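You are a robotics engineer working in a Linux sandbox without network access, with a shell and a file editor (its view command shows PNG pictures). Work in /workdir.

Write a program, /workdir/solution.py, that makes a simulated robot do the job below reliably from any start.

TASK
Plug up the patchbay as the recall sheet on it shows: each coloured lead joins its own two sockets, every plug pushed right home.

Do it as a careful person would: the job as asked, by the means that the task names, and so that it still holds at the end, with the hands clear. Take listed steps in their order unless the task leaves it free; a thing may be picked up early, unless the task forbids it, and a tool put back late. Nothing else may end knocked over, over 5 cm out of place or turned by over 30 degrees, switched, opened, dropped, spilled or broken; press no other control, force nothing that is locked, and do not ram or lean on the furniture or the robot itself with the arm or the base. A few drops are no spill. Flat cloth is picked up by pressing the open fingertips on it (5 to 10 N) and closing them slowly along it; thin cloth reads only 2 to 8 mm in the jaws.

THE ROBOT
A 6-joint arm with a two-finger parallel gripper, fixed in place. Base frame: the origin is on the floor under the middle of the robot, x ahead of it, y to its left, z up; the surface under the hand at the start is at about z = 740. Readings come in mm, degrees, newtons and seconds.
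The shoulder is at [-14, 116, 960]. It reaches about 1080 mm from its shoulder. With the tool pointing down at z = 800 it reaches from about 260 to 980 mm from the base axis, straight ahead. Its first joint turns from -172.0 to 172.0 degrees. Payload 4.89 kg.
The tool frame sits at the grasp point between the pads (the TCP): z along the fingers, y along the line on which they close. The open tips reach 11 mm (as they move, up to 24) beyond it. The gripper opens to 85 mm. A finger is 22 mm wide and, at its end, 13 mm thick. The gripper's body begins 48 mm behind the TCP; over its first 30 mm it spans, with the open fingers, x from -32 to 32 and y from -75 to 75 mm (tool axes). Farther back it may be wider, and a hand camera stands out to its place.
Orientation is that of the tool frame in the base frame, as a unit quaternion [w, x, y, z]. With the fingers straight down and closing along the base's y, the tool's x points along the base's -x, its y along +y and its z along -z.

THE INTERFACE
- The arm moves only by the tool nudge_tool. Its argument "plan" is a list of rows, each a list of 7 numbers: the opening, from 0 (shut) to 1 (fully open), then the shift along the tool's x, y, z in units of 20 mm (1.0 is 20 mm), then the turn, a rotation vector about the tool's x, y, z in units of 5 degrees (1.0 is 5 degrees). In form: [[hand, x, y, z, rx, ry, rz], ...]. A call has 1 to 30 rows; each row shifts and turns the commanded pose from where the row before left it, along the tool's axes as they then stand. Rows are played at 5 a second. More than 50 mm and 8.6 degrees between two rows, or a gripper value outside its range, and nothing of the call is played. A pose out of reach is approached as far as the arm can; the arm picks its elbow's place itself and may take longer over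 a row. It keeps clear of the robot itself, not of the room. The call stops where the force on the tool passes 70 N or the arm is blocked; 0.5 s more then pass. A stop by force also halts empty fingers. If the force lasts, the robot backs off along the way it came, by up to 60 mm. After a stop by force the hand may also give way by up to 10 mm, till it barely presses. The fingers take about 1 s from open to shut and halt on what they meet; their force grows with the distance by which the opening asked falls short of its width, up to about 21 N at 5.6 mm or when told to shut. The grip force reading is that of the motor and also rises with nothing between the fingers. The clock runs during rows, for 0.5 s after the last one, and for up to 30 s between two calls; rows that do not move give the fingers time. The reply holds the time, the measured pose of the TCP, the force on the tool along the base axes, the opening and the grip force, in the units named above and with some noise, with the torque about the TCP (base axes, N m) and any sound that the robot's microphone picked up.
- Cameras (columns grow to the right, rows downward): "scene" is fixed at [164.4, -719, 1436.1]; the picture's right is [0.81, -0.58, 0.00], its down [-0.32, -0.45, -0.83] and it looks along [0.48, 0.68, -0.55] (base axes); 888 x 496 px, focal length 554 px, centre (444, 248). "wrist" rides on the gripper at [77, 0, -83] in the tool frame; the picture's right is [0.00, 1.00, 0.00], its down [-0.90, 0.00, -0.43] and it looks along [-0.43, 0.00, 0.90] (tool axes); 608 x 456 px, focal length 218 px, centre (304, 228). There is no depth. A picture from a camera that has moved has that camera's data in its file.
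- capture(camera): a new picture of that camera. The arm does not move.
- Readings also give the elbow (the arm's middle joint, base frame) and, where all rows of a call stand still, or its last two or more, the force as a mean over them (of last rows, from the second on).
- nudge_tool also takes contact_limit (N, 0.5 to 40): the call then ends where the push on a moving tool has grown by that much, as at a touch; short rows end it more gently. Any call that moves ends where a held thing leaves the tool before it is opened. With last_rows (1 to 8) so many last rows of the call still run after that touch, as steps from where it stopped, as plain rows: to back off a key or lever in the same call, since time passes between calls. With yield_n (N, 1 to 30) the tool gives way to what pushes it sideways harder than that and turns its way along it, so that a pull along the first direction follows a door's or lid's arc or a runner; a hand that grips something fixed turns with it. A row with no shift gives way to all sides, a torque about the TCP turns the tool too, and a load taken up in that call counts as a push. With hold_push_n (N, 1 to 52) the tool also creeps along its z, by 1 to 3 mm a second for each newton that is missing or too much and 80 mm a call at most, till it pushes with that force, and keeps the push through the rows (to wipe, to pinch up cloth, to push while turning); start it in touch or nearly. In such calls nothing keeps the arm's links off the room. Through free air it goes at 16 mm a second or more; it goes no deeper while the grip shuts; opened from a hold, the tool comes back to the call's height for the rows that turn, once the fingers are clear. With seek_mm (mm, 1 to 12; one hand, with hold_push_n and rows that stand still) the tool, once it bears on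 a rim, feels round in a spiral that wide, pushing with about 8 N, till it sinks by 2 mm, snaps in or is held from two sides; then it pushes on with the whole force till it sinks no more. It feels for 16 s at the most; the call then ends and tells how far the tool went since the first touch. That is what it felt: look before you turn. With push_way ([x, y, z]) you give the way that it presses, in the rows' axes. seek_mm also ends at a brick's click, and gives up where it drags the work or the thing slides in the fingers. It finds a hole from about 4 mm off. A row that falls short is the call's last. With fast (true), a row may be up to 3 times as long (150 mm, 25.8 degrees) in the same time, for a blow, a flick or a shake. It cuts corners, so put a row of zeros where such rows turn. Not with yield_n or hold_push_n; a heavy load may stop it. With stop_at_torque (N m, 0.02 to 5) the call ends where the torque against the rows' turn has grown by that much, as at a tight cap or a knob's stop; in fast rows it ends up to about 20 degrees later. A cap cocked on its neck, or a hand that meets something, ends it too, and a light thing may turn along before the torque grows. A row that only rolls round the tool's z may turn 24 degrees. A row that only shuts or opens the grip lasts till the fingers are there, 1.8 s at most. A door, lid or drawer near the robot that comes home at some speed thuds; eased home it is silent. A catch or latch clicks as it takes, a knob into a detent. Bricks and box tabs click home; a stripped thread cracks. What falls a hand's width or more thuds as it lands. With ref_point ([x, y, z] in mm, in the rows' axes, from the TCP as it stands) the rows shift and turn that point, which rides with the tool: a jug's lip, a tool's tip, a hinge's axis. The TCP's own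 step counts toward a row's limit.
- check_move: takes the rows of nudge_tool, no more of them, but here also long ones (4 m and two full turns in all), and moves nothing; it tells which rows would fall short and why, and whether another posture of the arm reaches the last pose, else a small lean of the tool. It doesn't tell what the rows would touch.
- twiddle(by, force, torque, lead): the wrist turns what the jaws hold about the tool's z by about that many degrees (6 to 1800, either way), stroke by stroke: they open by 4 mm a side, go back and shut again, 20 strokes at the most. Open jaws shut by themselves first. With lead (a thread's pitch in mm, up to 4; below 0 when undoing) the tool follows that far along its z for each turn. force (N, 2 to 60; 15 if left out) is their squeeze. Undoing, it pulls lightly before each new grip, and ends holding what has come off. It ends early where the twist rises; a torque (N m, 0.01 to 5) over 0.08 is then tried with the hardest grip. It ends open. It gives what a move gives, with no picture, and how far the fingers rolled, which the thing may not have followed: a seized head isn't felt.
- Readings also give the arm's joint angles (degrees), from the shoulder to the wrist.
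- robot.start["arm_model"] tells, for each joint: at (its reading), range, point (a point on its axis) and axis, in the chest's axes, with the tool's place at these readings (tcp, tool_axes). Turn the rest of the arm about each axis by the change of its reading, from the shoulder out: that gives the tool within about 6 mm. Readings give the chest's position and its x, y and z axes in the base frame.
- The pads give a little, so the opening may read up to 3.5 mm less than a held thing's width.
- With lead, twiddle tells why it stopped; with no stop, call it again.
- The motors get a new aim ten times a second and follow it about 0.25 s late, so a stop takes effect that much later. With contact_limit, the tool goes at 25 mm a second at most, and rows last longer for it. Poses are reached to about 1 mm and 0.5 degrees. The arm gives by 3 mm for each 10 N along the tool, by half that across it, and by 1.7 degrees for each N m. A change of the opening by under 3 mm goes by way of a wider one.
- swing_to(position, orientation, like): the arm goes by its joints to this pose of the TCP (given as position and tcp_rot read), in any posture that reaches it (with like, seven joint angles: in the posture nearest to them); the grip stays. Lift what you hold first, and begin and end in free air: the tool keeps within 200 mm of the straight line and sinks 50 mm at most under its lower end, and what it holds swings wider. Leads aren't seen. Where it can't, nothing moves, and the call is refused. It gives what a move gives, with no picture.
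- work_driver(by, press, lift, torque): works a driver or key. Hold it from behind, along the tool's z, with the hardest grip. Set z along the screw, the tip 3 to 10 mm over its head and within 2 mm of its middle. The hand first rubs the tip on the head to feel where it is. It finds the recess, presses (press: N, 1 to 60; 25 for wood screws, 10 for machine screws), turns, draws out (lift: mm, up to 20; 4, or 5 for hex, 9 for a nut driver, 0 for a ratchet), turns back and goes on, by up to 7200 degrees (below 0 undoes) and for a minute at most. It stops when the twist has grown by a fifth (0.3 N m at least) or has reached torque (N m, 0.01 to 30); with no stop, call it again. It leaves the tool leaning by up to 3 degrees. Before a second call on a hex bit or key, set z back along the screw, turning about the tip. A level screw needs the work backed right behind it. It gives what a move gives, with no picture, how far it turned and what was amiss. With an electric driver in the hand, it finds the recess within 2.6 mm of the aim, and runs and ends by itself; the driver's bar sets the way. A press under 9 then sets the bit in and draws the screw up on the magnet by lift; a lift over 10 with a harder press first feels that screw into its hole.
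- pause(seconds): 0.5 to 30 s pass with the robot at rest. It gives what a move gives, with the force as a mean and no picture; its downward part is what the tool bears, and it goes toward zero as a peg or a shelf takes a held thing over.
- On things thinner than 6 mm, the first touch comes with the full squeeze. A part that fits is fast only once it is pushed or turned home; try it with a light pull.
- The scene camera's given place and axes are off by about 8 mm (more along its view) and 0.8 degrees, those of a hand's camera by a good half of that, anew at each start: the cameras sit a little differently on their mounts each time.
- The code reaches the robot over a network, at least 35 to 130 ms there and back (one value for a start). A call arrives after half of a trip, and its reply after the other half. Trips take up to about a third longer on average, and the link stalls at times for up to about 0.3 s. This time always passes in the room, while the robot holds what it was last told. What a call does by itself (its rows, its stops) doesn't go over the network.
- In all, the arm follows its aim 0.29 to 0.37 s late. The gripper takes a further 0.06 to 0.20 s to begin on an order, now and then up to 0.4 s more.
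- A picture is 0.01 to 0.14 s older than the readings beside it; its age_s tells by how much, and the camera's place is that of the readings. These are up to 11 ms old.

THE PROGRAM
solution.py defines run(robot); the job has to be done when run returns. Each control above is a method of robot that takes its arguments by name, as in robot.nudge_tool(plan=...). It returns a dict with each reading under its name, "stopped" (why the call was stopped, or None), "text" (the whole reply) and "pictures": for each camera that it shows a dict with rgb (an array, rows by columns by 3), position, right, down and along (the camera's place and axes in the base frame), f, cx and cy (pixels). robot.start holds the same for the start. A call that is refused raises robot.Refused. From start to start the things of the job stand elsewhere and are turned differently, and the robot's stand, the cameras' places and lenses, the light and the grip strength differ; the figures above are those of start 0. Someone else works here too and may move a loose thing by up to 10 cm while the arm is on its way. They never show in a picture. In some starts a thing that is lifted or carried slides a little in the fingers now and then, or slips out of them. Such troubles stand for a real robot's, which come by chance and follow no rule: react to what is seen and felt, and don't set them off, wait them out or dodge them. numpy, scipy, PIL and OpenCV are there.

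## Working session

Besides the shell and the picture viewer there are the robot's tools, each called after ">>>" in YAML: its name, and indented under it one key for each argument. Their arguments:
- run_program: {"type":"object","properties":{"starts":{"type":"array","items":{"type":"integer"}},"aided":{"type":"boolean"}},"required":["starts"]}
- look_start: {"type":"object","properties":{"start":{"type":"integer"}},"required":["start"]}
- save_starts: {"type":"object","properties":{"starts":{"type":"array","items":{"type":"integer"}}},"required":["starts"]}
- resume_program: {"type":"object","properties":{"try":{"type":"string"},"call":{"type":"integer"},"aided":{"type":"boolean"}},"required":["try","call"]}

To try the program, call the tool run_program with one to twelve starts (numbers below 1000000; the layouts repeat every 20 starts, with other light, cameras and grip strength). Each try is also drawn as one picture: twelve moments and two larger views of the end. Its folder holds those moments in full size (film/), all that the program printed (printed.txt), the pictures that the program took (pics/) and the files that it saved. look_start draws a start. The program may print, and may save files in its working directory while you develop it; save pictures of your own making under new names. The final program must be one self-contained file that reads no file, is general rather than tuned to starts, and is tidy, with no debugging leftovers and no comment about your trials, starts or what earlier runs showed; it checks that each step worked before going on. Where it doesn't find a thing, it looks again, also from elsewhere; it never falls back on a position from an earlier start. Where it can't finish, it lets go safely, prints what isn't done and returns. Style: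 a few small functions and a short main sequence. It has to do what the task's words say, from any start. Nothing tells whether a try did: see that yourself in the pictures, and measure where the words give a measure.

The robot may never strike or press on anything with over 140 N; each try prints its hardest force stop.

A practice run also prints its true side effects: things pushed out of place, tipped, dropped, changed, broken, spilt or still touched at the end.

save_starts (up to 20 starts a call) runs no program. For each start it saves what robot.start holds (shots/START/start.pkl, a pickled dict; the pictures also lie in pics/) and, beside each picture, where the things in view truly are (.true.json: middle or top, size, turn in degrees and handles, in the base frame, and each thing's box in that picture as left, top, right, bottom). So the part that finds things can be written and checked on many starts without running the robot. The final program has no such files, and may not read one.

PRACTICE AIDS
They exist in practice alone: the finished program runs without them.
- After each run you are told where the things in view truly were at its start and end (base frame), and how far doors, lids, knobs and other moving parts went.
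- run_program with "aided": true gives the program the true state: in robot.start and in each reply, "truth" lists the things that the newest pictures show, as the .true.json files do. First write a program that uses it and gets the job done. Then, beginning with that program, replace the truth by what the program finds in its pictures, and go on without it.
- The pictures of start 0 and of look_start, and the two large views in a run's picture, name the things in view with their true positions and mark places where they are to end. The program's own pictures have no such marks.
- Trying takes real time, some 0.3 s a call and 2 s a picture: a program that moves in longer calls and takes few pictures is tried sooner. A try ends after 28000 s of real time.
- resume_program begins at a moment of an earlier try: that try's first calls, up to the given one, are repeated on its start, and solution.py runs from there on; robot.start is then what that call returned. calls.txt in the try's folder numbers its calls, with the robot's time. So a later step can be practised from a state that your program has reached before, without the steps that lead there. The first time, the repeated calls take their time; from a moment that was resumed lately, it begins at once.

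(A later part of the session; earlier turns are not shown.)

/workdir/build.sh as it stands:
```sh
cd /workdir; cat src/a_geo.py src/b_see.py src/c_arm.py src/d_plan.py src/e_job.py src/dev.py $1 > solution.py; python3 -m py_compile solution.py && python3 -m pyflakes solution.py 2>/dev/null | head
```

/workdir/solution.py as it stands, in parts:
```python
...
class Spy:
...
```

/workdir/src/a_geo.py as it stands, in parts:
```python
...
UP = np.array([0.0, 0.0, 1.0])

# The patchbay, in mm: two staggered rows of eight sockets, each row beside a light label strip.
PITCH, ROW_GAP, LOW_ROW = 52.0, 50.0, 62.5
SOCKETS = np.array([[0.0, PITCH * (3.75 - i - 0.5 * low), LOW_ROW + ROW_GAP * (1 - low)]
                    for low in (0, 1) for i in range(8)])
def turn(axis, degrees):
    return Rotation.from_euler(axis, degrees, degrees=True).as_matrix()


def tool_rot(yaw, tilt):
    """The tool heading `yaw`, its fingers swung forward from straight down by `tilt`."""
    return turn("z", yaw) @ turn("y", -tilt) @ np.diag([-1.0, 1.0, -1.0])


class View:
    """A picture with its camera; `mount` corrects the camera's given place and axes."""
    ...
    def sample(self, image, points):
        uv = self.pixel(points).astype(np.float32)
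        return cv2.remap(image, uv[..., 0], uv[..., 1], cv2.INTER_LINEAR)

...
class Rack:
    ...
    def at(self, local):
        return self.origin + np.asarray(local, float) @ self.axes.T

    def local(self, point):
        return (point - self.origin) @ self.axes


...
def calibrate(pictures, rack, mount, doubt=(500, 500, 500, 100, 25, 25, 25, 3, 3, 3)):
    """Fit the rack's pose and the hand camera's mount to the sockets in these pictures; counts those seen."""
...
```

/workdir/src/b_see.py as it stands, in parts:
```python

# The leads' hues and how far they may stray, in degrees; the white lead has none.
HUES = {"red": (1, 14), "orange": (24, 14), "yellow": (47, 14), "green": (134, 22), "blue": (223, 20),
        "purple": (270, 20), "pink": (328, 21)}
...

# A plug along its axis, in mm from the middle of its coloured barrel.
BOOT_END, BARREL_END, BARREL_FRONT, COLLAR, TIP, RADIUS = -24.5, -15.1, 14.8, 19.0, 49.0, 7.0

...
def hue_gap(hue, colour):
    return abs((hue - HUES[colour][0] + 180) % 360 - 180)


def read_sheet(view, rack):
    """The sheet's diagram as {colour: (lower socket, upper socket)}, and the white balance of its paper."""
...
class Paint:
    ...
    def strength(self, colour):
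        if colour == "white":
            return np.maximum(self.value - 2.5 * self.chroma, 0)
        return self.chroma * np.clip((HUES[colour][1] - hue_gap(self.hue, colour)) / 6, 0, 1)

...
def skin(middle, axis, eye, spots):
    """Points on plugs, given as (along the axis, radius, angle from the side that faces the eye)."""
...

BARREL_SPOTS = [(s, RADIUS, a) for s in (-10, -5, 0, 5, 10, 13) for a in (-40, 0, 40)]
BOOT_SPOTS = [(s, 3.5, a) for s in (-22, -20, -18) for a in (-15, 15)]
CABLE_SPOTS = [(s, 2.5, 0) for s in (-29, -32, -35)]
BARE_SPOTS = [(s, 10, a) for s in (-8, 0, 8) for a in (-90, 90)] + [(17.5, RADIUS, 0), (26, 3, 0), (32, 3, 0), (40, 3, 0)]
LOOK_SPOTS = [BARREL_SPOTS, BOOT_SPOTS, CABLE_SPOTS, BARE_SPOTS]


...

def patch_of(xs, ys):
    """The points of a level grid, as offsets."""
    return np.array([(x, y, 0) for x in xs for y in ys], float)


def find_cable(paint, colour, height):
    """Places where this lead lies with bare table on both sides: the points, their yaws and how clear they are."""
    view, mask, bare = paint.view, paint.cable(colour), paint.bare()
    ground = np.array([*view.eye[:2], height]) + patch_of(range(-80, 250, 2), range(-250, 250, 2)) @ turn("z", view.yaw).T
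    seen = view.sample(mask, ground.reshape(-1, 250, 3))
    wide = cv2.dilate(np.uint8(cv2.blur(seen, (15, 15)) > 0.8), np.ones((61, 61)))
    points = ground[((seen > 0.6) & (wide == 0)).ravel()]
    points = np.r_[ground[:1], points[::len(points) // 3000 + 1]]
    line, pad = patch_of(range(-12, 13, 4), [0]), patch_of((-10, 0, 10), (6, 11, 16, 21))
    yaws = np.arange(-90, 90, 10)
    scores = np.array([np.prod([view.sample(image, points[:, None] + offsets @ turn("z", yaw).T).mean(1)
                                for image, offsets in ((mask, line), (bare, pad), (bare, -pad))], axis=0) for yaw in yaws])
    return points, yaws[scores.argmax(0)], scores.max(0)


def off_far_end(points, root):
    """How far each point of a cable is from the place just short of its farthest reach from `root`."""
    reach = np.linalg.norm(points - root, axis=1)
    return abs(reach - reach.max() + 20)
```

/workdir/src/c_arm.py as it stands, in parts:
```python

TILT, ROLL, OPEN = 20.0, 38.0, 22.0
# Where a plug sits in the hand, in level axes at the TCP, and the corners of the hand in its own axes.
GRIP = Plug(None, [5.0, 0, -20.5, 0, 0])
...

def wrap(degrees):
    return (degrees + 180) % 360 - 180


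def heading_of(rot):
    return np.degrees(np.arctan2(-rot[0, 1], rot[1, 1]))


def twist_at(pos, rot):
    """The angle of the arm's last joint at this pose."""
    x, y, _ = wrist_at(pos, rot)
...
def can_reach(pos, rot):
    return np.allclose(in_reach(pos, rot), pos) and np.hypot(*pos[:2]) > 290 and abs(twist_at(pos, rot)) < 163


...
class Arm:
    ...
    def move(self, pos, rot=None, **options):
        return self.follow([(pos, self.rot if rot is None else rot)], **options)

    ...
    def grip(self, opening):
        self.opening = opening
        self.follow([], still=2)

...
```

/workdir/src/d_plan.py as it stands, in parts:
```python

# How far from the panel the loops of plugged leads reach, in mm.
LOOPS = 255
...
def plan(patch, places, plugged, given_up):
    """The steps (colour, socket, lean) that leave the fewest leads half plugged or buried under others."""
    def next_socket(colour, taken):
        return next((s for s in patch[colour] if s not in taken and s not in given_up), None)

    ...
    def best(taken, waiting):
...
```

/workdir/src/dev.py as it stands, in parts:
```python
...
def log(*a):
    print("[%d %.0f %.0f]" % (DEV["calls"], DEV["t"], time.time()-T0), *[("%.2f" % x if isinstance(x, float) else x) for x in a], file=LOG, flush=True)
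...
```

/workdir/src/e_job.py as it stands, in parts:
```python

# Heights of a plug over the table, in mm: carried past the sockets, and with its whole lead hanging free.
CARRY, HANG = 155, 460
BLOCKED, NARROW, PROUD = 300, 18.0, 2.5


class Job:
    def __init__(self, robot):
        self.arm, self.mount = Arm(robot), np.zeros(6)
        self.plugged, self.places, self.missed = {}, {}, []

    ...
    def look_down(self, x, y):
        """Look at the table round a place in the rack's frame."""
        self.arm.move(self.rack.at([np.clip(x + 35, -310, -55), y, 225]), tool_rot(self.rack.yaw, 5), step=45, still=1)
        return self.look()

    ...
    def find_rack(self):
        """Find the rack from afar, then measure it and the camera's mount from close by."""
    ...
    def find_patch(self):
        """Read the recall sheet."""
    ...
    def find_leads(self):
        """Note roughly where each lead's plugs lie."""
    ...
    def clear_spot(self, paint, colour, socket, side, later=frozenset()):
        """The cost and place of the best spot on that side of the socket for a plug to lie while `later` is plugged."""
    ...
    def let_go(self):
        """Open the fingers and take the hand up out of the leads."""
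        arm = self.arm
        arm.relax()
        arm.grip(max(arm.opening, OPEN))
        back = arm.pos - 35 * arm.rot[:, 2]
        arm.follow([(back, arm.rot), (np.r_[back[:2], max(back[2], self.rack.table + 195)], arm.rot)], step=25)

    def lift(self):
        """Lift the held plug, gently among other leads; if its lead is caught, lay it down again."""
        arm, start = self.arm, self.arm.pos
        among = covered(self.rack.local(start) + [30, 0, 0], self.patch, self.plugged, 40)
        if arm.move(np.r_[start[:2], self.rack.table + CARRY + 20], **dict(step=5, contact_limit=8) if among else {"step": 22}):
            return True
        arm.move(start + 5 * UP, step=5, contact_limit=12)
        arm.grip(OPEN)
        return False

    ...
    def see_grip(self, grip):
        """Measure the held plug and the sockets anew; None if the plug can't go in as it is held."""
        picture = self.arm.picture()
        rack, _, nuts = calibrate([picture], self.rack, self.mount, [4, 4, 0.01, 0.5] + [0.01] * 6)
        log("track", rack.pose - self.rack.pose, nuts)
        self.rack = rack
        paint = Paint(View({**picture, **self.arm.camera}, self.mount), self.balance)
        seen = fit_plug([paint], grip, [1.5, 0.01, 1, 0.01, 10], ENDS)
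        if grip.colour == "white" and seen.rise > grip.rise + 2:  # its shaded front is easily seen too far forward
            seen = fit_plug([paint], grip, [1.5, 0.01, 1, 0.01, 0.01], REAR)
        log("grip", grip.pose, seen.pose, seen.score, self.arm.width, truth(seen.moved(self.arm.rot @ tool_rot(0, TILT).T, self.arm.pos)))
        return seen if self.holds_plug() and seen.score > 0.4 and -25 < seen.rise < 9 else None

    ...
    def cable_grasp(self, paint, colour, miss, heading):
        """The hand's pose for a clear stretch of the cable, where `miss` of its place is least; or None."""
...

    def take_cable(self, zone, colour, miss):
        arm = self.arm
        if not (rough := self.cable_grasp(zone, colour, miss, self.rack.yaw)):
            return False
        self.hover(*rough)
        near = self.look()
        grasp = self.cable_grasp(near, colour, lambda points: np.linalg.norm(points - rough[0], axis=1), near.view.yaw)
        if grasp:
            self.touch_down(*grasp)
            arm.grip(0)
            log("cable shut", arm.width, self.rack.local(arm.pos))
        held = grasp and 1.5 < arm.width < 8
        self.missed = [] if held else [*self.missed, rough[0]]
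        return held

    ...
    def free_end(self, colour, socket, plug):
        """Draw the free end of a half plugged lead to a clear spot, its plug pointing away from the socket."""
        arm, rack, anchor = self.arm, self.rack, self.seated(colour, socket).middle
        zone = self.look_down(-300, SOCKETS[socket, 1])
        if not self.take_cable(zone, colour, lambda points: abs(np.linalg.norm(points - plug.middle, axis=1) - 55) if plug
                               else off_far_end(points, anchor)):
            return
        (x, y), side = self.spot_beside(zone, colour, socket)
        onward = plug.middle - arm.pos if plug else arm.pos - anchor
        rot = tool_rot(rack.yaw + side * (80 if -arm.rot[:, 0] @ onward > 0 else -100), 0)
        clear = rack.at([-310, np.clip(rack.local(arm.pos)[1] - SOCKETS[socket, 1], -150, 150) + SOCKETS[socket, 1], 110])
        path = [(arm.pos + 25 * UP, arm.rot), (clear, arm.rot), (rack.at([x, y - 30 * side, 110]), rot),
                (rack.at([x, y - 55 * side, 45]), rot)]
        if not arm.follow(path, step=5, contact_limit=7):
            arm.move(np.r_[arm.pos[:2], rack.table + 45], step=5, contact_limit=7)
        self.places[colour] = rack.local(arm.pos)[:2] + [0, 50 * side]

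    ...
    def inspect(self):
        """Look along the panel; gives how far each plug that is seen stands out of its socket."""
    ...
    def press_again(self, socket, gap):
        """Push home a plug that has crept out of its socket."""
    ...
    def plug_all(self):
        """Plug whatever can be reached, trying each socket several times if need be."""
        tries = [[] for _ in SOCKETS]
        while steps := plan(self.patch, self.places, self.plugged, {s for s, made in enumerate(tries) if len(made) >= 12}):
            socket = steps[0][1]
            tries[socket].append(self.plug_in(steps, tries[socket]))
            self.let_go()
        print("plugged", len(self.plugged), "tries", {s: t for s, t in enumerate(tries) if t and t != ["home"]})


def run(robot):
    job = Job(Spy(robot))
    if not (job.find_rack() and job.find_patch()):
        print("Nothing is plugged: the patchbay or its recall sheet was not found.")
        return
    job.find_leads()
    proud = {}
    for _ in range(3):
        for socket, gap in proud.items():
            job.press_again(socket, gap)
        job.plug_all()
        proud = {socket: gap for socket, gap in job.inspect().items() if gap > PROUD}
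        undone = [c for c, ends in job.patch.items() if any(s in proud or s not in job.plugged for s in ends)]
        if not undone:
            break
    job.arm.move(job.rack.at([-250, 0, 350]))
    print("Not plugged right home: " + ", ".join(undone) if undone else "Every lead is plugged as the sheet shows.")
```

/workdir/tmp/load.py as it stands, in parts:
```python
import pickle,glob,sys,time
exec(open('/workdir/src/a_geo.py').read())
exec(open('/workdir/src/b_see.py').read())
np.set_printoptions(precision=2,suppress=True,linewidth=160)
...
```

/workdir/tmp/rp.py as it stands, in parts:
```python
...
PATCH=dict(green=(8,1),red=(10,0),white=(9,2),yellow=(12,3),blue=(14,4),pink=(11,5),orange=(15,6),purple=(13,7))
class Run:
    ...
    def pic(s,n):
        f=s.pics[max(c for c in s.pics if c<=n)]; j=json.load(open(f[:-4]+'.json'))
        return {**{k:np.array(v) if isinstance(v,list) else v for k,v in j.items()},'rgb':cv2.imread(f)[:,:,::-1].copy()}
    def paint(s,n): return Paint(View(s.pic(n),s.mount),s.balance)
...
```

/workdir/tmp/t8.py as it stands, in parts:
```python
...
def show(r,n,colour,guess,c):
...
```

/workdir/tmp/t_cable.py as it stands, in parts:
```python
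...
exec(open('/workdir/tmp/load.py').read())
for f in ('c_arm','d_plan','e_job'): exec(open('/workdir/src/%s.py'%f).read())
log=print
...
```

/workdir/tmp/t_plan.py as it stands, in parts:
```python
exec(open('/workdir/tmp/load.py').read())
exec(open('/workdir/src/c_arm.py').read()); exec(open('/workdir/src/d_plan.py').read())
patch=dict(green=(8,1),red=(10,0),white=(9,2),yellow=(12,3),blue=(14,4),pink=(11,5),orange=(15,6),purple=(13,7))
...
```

View /workdir/tmp/a.png

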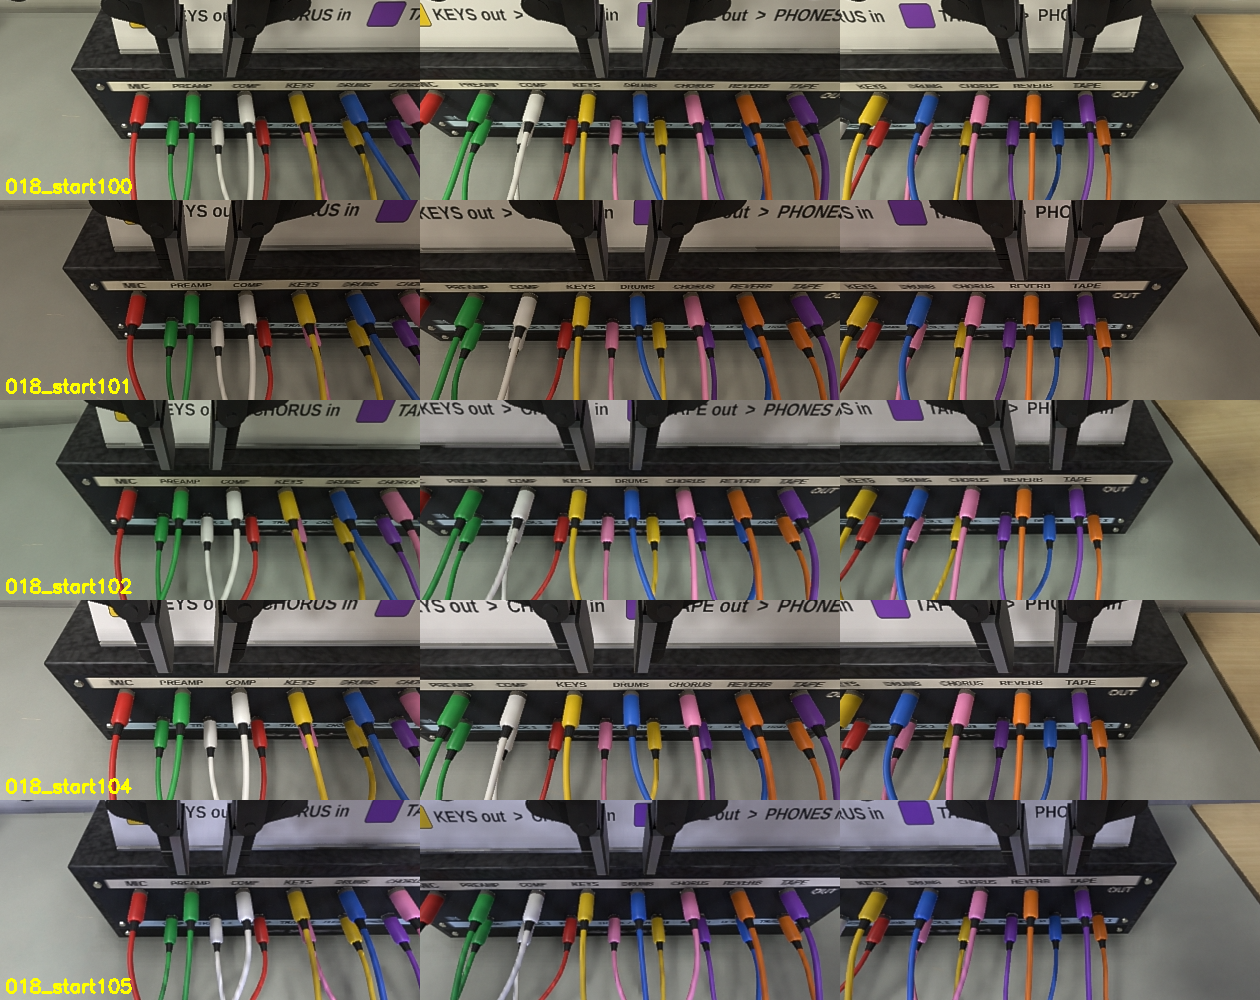

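```bash
cd /workdir && cp -r src src_old4 && python3 - <<'E'
p='src/a_geo.py'; s=open(p).read()
s='''"""Plug up the patchbay as its recall sheet shows.

The hand camera finds the rack and reads the sheet. Then, socket by socket, the hand takes a plug by its barrel, sees
how it sits in the fingers and pushes it in until it snaps home. A lead that lies under others is drawn clear first.
Lengths are in mm, angles in degrees and forces in N.
"""
'''+s
s=s.replace("# The patchbay, in mm: two","# The patchbay: two")
s=s.replace('''def tool_rot(yaw, tilt):''','''def wrap(degrees):
    return (degrees + 180) % 360 - 180


def patch_of(xs, ys):
    """The points of a level grid, as offsets."""
    return np.array([(x, y, 0) for x in xs for y in ys], float)


def tool_rot(yaw, tilt):''')
open(p,'w').write(s)

p='src/b_see.py'; s=open(p).read()
s=s.replace('''def patch_of(xs, ys):
    """The points of a level grid, as offsets."""
    return np.array([(x, y, 0) for x in xs for y in ys], float)


''','')
s=s.replace("return abs((hue - HUES[colour][0] + 180) % 360 - 180)","return abs(wrap(hue - HUES[colour][0]))")
s=s.replace("# The leads' hues and how far they may stray, in degrees; the white","# The leads' hues and how far they may stray; the white")
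s=s.replace("# A plug along its axis, in mm from the middle of its coloured barrel.\nBOOT_END, BARREL_END, BARREL_FRONT, COLLAR, TIP, RADIUS = -24.5, -15.1, 14.8, 19.0, 49.0, 7.0",
 "# A plug along its axis, from the middle of its coloured barrel, and the barrel's radius.\nBOOT_END, BARREL_END, BARREL_FRONT, COLLAR, RADIUS = -24.5, -15.1, 14.8, 19.0, 7.0")
s=s.replace('''BARREL_SPOTS = [(s, RADIUS, a) for s in (-10, -5, 0, 5, 10, 13) for a in (-40, 0, 40)]
BOOT_SPOTS = [(s, 3.5, a) for s in (-22, -20, -18) for a in (-15, 15)]
CABLE_SPOTS = [(s, 2.5, 0) for s in (-29, -32, -35)]
BARE_SPOTS = [(s, 10, a) for s in (-8, 0, 8) for a in (-90, 90)] + [(17.5, RADIUS, 0), (26, 3, 0), (32, 3, 0), (40, 3, 0)]
LOOK_SPOTS = [BARREL_SPOTS, BOOT_SPOTS, CABLE_SPOTS, BARE_SPOTS]
''','''# Spots, as for skin(), on the coloured barrel, the black boot, the cable, and where the colour must not show.
LOOK_SPOTS = [[(s, RADIUS, a) for s in (-10, -5, 0, 5, 10, 13) for a in (-40, 0, 40)],
              [(s, 3.5, a) for s in (-22, -20, -18) for a in (-15, 15)],
              [(s, 2.5, 0) for s in (-29, -32, -35)],
              [(s, 10, a) for s in (-8, 0, 8) for a in (-90, 90)] + [(17.5, RADIUS, 0)]
              + [(s, 3, 0) for s in (26, 32, 40)]]
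''')
open(p,'w').write(s)

p='src/c_arm.py'; s=open(p).read()
s=s.replace('''def wrap(degrees):
    return (degrees + 180) % 360 - 180


''','')
s=s.replace('''TILT, ROLL, OPEN = 20.0, 38.0, 22.0
''','''# The hand's forward tilt on a plug, its sideways lean under a taken socket, and its openings round a plug.
TILT, ROLL, OPEN, NARROW = 20.0, 38.0, 22.0, 18.0
''')
open(p,'w').write(s)

p='src/d_plan.py'; s=open(p).read()
s=s.replace("reach, in mm.","reach.")
open(p,'w').write(s)

p='src/e_job.py'; s=open(p).read()
s=s.replace('''# Heights of a plug over the table, in mm: carried past the sockets, and with its whole lead hanging free.
CARRY, HANG = 155, 460
BLOCKED, NARROW, PROUD = 300, 18.0, 2.5


class Job:
''','''# Heights of a plug over the table: carried past the sockets, and with its whole lead hanging free.
CARRY, HANG = 155, 460
# The bother from which a plug counts as blocked, and the gap from which it counts as not home.
BLOCKED, PROUD = 300, 2.5


class Job:
    """What is known of the rack and the leads, and the steps that plug them."""

''')
s=s.replace('''        arm.move(start + 5 * UP, step=5, contact_limit=12)
        arm.grip(OPEN)
''','''        if arm.width > 1.5:
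            arm.move(start + 5 * UP, step=5, contact_limit=12)
        arm.grip(OPEN)
''')
old=s[s.index('def run(robot):'):]
new='''    def finish(self):
        """Plug, inspect and mend, a few times over if need be."""
        for _ in range(3):
            for socket, gap in self.proud.items():
                self.press_again(socket, gap)
            self.plug_all()
            self.proud = {socket: gap for socket, gap in self.inspect().items() if gap > PROUD}
            if not self.undone():
                break
        self.arm.move(self.rack.at([-250, 0, 350]))

    def undone(self):
        home = set(self.plugged) - set(self.proud)
        return [colour for colour, ends in self.patch.items() if not home.issuperset(ends)]


def run(robot):
    job = Job(Spy(robot))
    if not (job.find_rack() and job.find_patch()):
        print("Nothing is plugged: the patchbay or its recall sheet was not found.")
        return
    try:
        job.find_leads()
        job.finish()
    except robot.Refused as refusal:
        print("Stopped, as the robot refused a move:", refusal)
        job.let_go()
    undone = job.undone()
    print("Not plugged right home: " + ", ".join(undone) if undone else "Every lead is plugged as the sheet shows.")
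'''
s=s.replace('\n\n'+old,'\n'+new)
s=s.replace("self.plugged, self.places, self.missed = {}, {}, []","self.plugged, self.proud, self.places, self.missed = {}, {}, {}, []")
open(p,'w').write(s)
E
cat > final.py <<'E'
# builds the final solution.py: the sources without their logging
import re,sys
s=''.join(open('/workdir/src/%s.py'%f).read() for f in('a_geo','b_see','c_arm','d_plan','e_job'))
s=''.join(l for l in s.splitlines(True) if not re.match(r'\s*(log\(|scene\(self\)|print\("plugged")',l)).replace('Spy(robot)','robot')
compile(s,'x','exec'); open(sys.argv[1] if len(sys.argv)>1 else '/workdir/solution.py','w').write(s)
E
python3 final.py tmp/final.py; wc tmp/final.py; awk 'length>120{print FILENAME": "FNR": "length": "$0}' tmp/final.py; grep -n "TIP\b" tmp/final.py; python3 -m pyflakes tmp/final.py
```

```text
  998  6476 50650 tmp/final.py
tmp/final.py: 166: 123:     lattices = [(np.repeat([row, row + round(62.5 * size)], 8), np.round(col - SOCKETS[:, 1] * size * 48 / 52).astype(int))
tmp/final.py: 198: 123:             return np.clip((self.strength(colour) / self.around - white) / 0.15, 0, 1) * np.clip(self.value / 25 - 3, 0, 1)
tmp/final.py: 349: 122:     ground = np.array([*view.eye[:2], height]) + patch_of(range(-80, 250, 2), range(-250, 250, 2)) @ turn("z", view.yaw).T
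tmp/final.py: 357: 123:                                 for image, offsets in ((mask, line), (bare, pad), (bare, -pad))], axis=0) for yaw in yaws])
tmp/final.py: 515: 122:             rest, steps = best(taken | {socket}, others + (colour,) * (next_socket(colour, taken | {socket}) is not None))
tmp/final.py: 609: 121:                 if plug.score > 0.55 and (x < -12 or abs(y) > 270) and all(np.linalg.norm(pixel - t) > 9 for t in taken):
tmp/final.py: 618: 121:         return can_reach(pos, rot) and not np.any((x > np.where(plugs & (z > 45), -44, -3)) & (abs(y) < 258) & (z < 160))
tmp/final.py: 666: 122:             return 150 * clutter + 50 * buried + 40 * (across + crowded) + 0.1 * abs(x + 220) + 0.5 * max(abs(y) - 310, 0)
tmp/final.py: 676: 122:         spots = {side: self.clear_spot(zone, colour, socket, side, later) for side in (1, -1)} if zone else {0: (0, None)}
tmp/final.py: 680: 125:             options += [(bother + cost + 70 * (bent * side < 0), bother, plug, spot) for side, (cost, spot) in spots.items()]
tmp/final.py: 735: 128:         if arm.move(np.r_[start[:2], self.rack.table + CARRY + 20], **dict(step=5, contact_limit=8) if among else {"step": 22}):
tmp/final.py: 864: 128:         if not self.take_cable(self.look_down(-290, self.places[colour][1]), colour, lambda points: off_far_end(points, plugs)):
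tmp/final.py: 884: 122:         if not self.take_cable(zone, colour, lambda points: abs(np.linalg.norm(points - plug.middle, axis=1) - 55) if plug
tmp/final.py: 890: 122:         clear = rack.at([-310, np.clip(rack.local(arm.pos)[1] - SOCKETS[socket, 1], -150, 150) + SOCKETS[socket, 1], 110])
tmp/final.py: 965: 123:         while steps := plan(self.patch, self.places, self.plugged, {s for s, made in enumerate(tries) if len(made) >= 12}):
python3.13: No module named pyflakes
```

```bash
cd /workdir && python3 - <<'E'
def sub(p,pairs):
    s=open(p).read()
    for a,b in pairs:
        assert s.count(a)==1,(p,a,s.count(a))
        s=s.replace(a,b)
    open(p,'w').write(s)
sub('src/b_see.py',[
('''    lattices = [(np.repeat([row, row + round(62.5 * size)], 8), np.round(col - SOCKETS[:, 1] * size * 48 / 52).astype(int))
''','''    across = SOCKETS[:, 1] * 48 / PITCH
    lattices = [(np.repeat([row, row + round(62.5 * size)], 8), np.round(col - across * size).astype(int))
'''),
('''            return np.clip((self.strength(colour) / self.around - white) / 0.15, 0, 1) * np.clip(self.value / 25 - 3, 0, 1)
''','''            lit = np.clip(self.value / 25 - 3, 0, 1)
            return np.clip((self.strength(colour) / self.around - white) / 0.15, 0, 1) * lit
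'''),
('''    ground = np.array([*view.eye[:2], height]) + patch_of(range(-80, 250, 2), range(-250, 250, 2)) @ turn("z", view.yaw).T
''','''    ground = [*view.eye[:2], height] + patch_of(range(-80, 250, 2), range(-250, 250, 2)) @ turn("z", view.yaw).T
'''),
('''    yaws = np.arange(-90, 90, 10)
    scores = np.array([np.prod([view.sample(image, points[:, None] + offsets @ turn("z", yaw).T).mean(1)
                                for image, offsets in ((mask, line), (bare, pad), (bare, -pad))], axis=0) for yaw in yaws])
''','''    yaws = np.arange(-90, 90, 10)
    scores = np.prod([[view.sample(image, points[:, None] + offsets @ turn("z", yaw).T).mean(1) for yaw in yaws]
                      for image, offsets in ((mask, line), (bare, pad), (bare, -pad))], axis=0)
'''),
])
sub('src/d_plan.py',[
('''            rest, steps = best(taken | {socket}, others + (colour,) * (next_socket(colour, taken | {socket}) is not None))
''','''            half_done = next_socket(colour, taken | {socket}) is not None
            rest, steps = best(taken | {socket}, (*others, colour) if half_done else others)
'''),
])
sub('src/e_job.py',[
('''                if plug.score > 0.55 and (x < -12 or abs(y) > 270) and all(np.linalg.norm(pixel - t) > 9 for t in taken):
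''','''                off_rack = x < -12 or abs(y) > 270
                if plug.score > 0.55 and off_rack and all(np.linalg.norm(pixel - t) > 9 for t in taken):
'''),
('''        return can_reach(pos, rot) and not np.any((x > np.where(plugs & (z > 45), -44, -3)) & (abs(y) < 258) & (z < 160))
''','''        front = np.where(plugs & (z > 45), -44, -3)
        return can_reach(pos, rot) and not np.any((x > front) & (abs(y) < 258) & (z < 160))
'''),
('''            return 150 * clutter + 50 * buried + 40 * (across + crowded) + 0.1 * abs(x + 220) + 0.5 * max(abs(y) - 310, 0)
''','''            remote = 0.1 * abs(x + 220) + 0.5 * max(abs(y) - 310, 0)
            return 150 * clutter + 50 * buried + 40 * (across + crowded) + remote
'''),
('''        spots = {side: self.clear_spot(zone, colour, socket, side, later) for side in (1, -1)} if zone else {0: (0, None)}
''','''        spots = {way: self.clear_spot(zone, colour, socket, way, later) for way in (1, -1)} if zone else {0: (0, None)}
'''),
('''            options += [(bother + cost + 70 * (bent * side < 0), bother, plug, spot) for side, (cost, spot) in spots.items()]
''','''            for way, (cost, spot) in spots.items():
                options.append((bother + cost + 70 * (bent * way < 0), bother, plug, spot))
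'''),
('''        if arm.move(np.r_[start[:2], self.rack.table + CARRY + 20], **dict(step=5, contact_limit=8) if among else {"step": 22}):
''','''        pace = {"step": 5, "contact_limit": 8} if among else {"step": 22}
        if arm.move(np.r_[start[:2], self.rack.table + CARRY + 20], **pace):
'''),
('''        if not self.take_cable(self.look_down(-290, self.places[colour][1]), colour, lambda points: off_far_end(points, plugs)):
''','''        zone = self.look_down(-290, self.places[colour][1])
        if not self.take_cable(zone, colour, lambda points: off_far_end(points, plugs)):
'''),
('''        zone = self.look_down(-300, SOCKETS[socket, 1])
        if not self.take_cable(zone, colour, lambda points: abs(np.linalg.norm(points - plug.middle, axis=1) - 55) if plug
                               else off_far_end(points, anchor)):
            return
''','''        y0 = SOCKETS[socket, 1]

        def miss(points):
            return abs(np.linalg.norm(points - plug.middle, axis=1) - 55) if plug else off_far_end(points, anchor)

        zone = self.look_down(-300, y0)
        if not self.take_cable(zone, colour, miss):
            return
'''),
('''        clear = rack.at([-310, np.clip(rack.local(arm.pos)[1] - SOCKETS[socket, 1], -150, 150) + SOCKETS[socket, 1], 110])
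''','''        clear = rack.at([-310, np.clip(rack.local(arm.pos)[1], y0 - 150, y0 + 150), 110])
'''),
('''        while steps := plan(self.patch, self.places, self.plugged, {s for s, made in enumerate(tries) if len(made) >= 12}):
''','''        while steps := plan(self.patch, self.places, self.plugged, {s for s, t in enumerate(tries) if len(t) >= 12}):
'''),
('''    def take_cable(self, zone, colour, miss):
''','''    def take_cable(self, zone, colour, miss):
        """Grasp the cable where cable_grasp() has it, after a second look from close by; False if it isn't held."""
'''),
])
E
python3 final.py tmp/final.py; awk 'length>120{print FILENAME": "FNR": "length": "$0}' tmp/final.py
cat > tmp/lint.py <<'E'
import ast,sys,builtins
t=ast.parse(open(sys.argv[1]).read())
loads={n.id for n in ast.walk(t) if isinstance(n,ast.Name) and isinstance(n.ctx,ast.Load)}|{n.attr for n in ast.walk(t) if isinstance(n,ast.Attribute) and isinstance(n.ctx,ast.Load)}
defs=set()
for n in ast.walk(t):
    if isinstance(n,(ast.FunctionDef,ast.ClassDef)): defs.add(n.name)
    if isinstance(n,ast.Name) and isinstance(n.ctx,ast.Store): defs.add(n.id)
    if isinstance(n,ast.Attribute) and isinstance(n.ctx,ast.Store): defs.add(n.attr)
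    if isinstance(n,ast.alias): defs.add(n.asname or n.name)
    if isinstance(n,ast.arg): defs.add(n.arg)
    if isinstance(n,ast.ExceptHandler): defs.add(n.name)
print('unused',defs-loads)
print('undefined',{n.id for n in ast.walk(t) if isinstance(n,ast.Name)}-defs-set(dir(builtins)))
for f in ast.walk(t):
    if isinstance(f,ast.FunctionDef):
        st={n.id for n in ast.walk(f) if isinstance(n,ast.Name) and isinstance(n.ctx,ast.Store)}|{a.arg for a in f.args.args}
        ld={n.id for n in ast.walk(f) if isinstance(n,ast.Name) and isinstance(n.ctx,ast.Load)}
        if st-ld-{'_','self'}: print(f.name,st-ld-{'_','self'})
E
python3 tmp/lint.py tmp/final.py; sh build.sh; python3 - <<'E'
exec(open('/workdir/tmp/rp.py').read())
r=Run('018_start101'); print(read_sheet(View(r.pic(12),r.mount),r.rack))
p=r.paint(244); a=find_cable(p,'blue',742.5); print([x.shape for x in a],a[2].max())
print(plan(PATCH,{c:np.array([-130,0]) for c in PATCH},{},set()))
E
```

```text
unused {'_', 'run', '__init__'}
undefined set()
see_grip {'nuts'}
({'red': (10, 0), 'orange': (15, 6), 'yellow': (12, 3), 'green': (8, 1), 'blue': (14, 4), 'purple': (13, 7), 'pink': (11, 5), 'white': (9, 2)}, array([0.91, 0.98, 1.13]))
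[(350, 3), (350,), (350,)] 1.0
(('white', 9, 0.0), ('white', 2, 0.0), ('green', 8, 0.0), ('green', 1, 0.0), ('red', 10, 38.0), ('red', 0, 0.0), ('yellow', 12, 0.0), ('pink', 11, 0.0), ('pink', 5, 0.0), ('yellow', 3, 0.0), ('purple', 13, 38.0), ('blue', 14, 0.0), ('blue', 4, 0.0), ('purple', 7, 0.0), ('orange', 15, 38.0), ('orange', 6, 0.0))
```

```bash
cd /workdir && python3 - <<'E'
p='src/e_job.py'; s=open(p).read()
a='''        rack, _, nuts = calibrate([picture], self.rack, self.mount, [4, 4, 0.01, 0.5] + [0.01] * 6)
        log("track", rack.pose - self.rack.pose, nuts)
        self.rack = rack
'''
b='''        self.rack = calibrate([picture], self.rack, self.mount, [4, 4, 0.01, 0.5] + [0.01] * 6)[0]
        log("track", self.rack.pose)
'''
assert a in s; open(p,'w').write(s.replace(a,b))
E
sh build.sh
```

```text
(no output)
```

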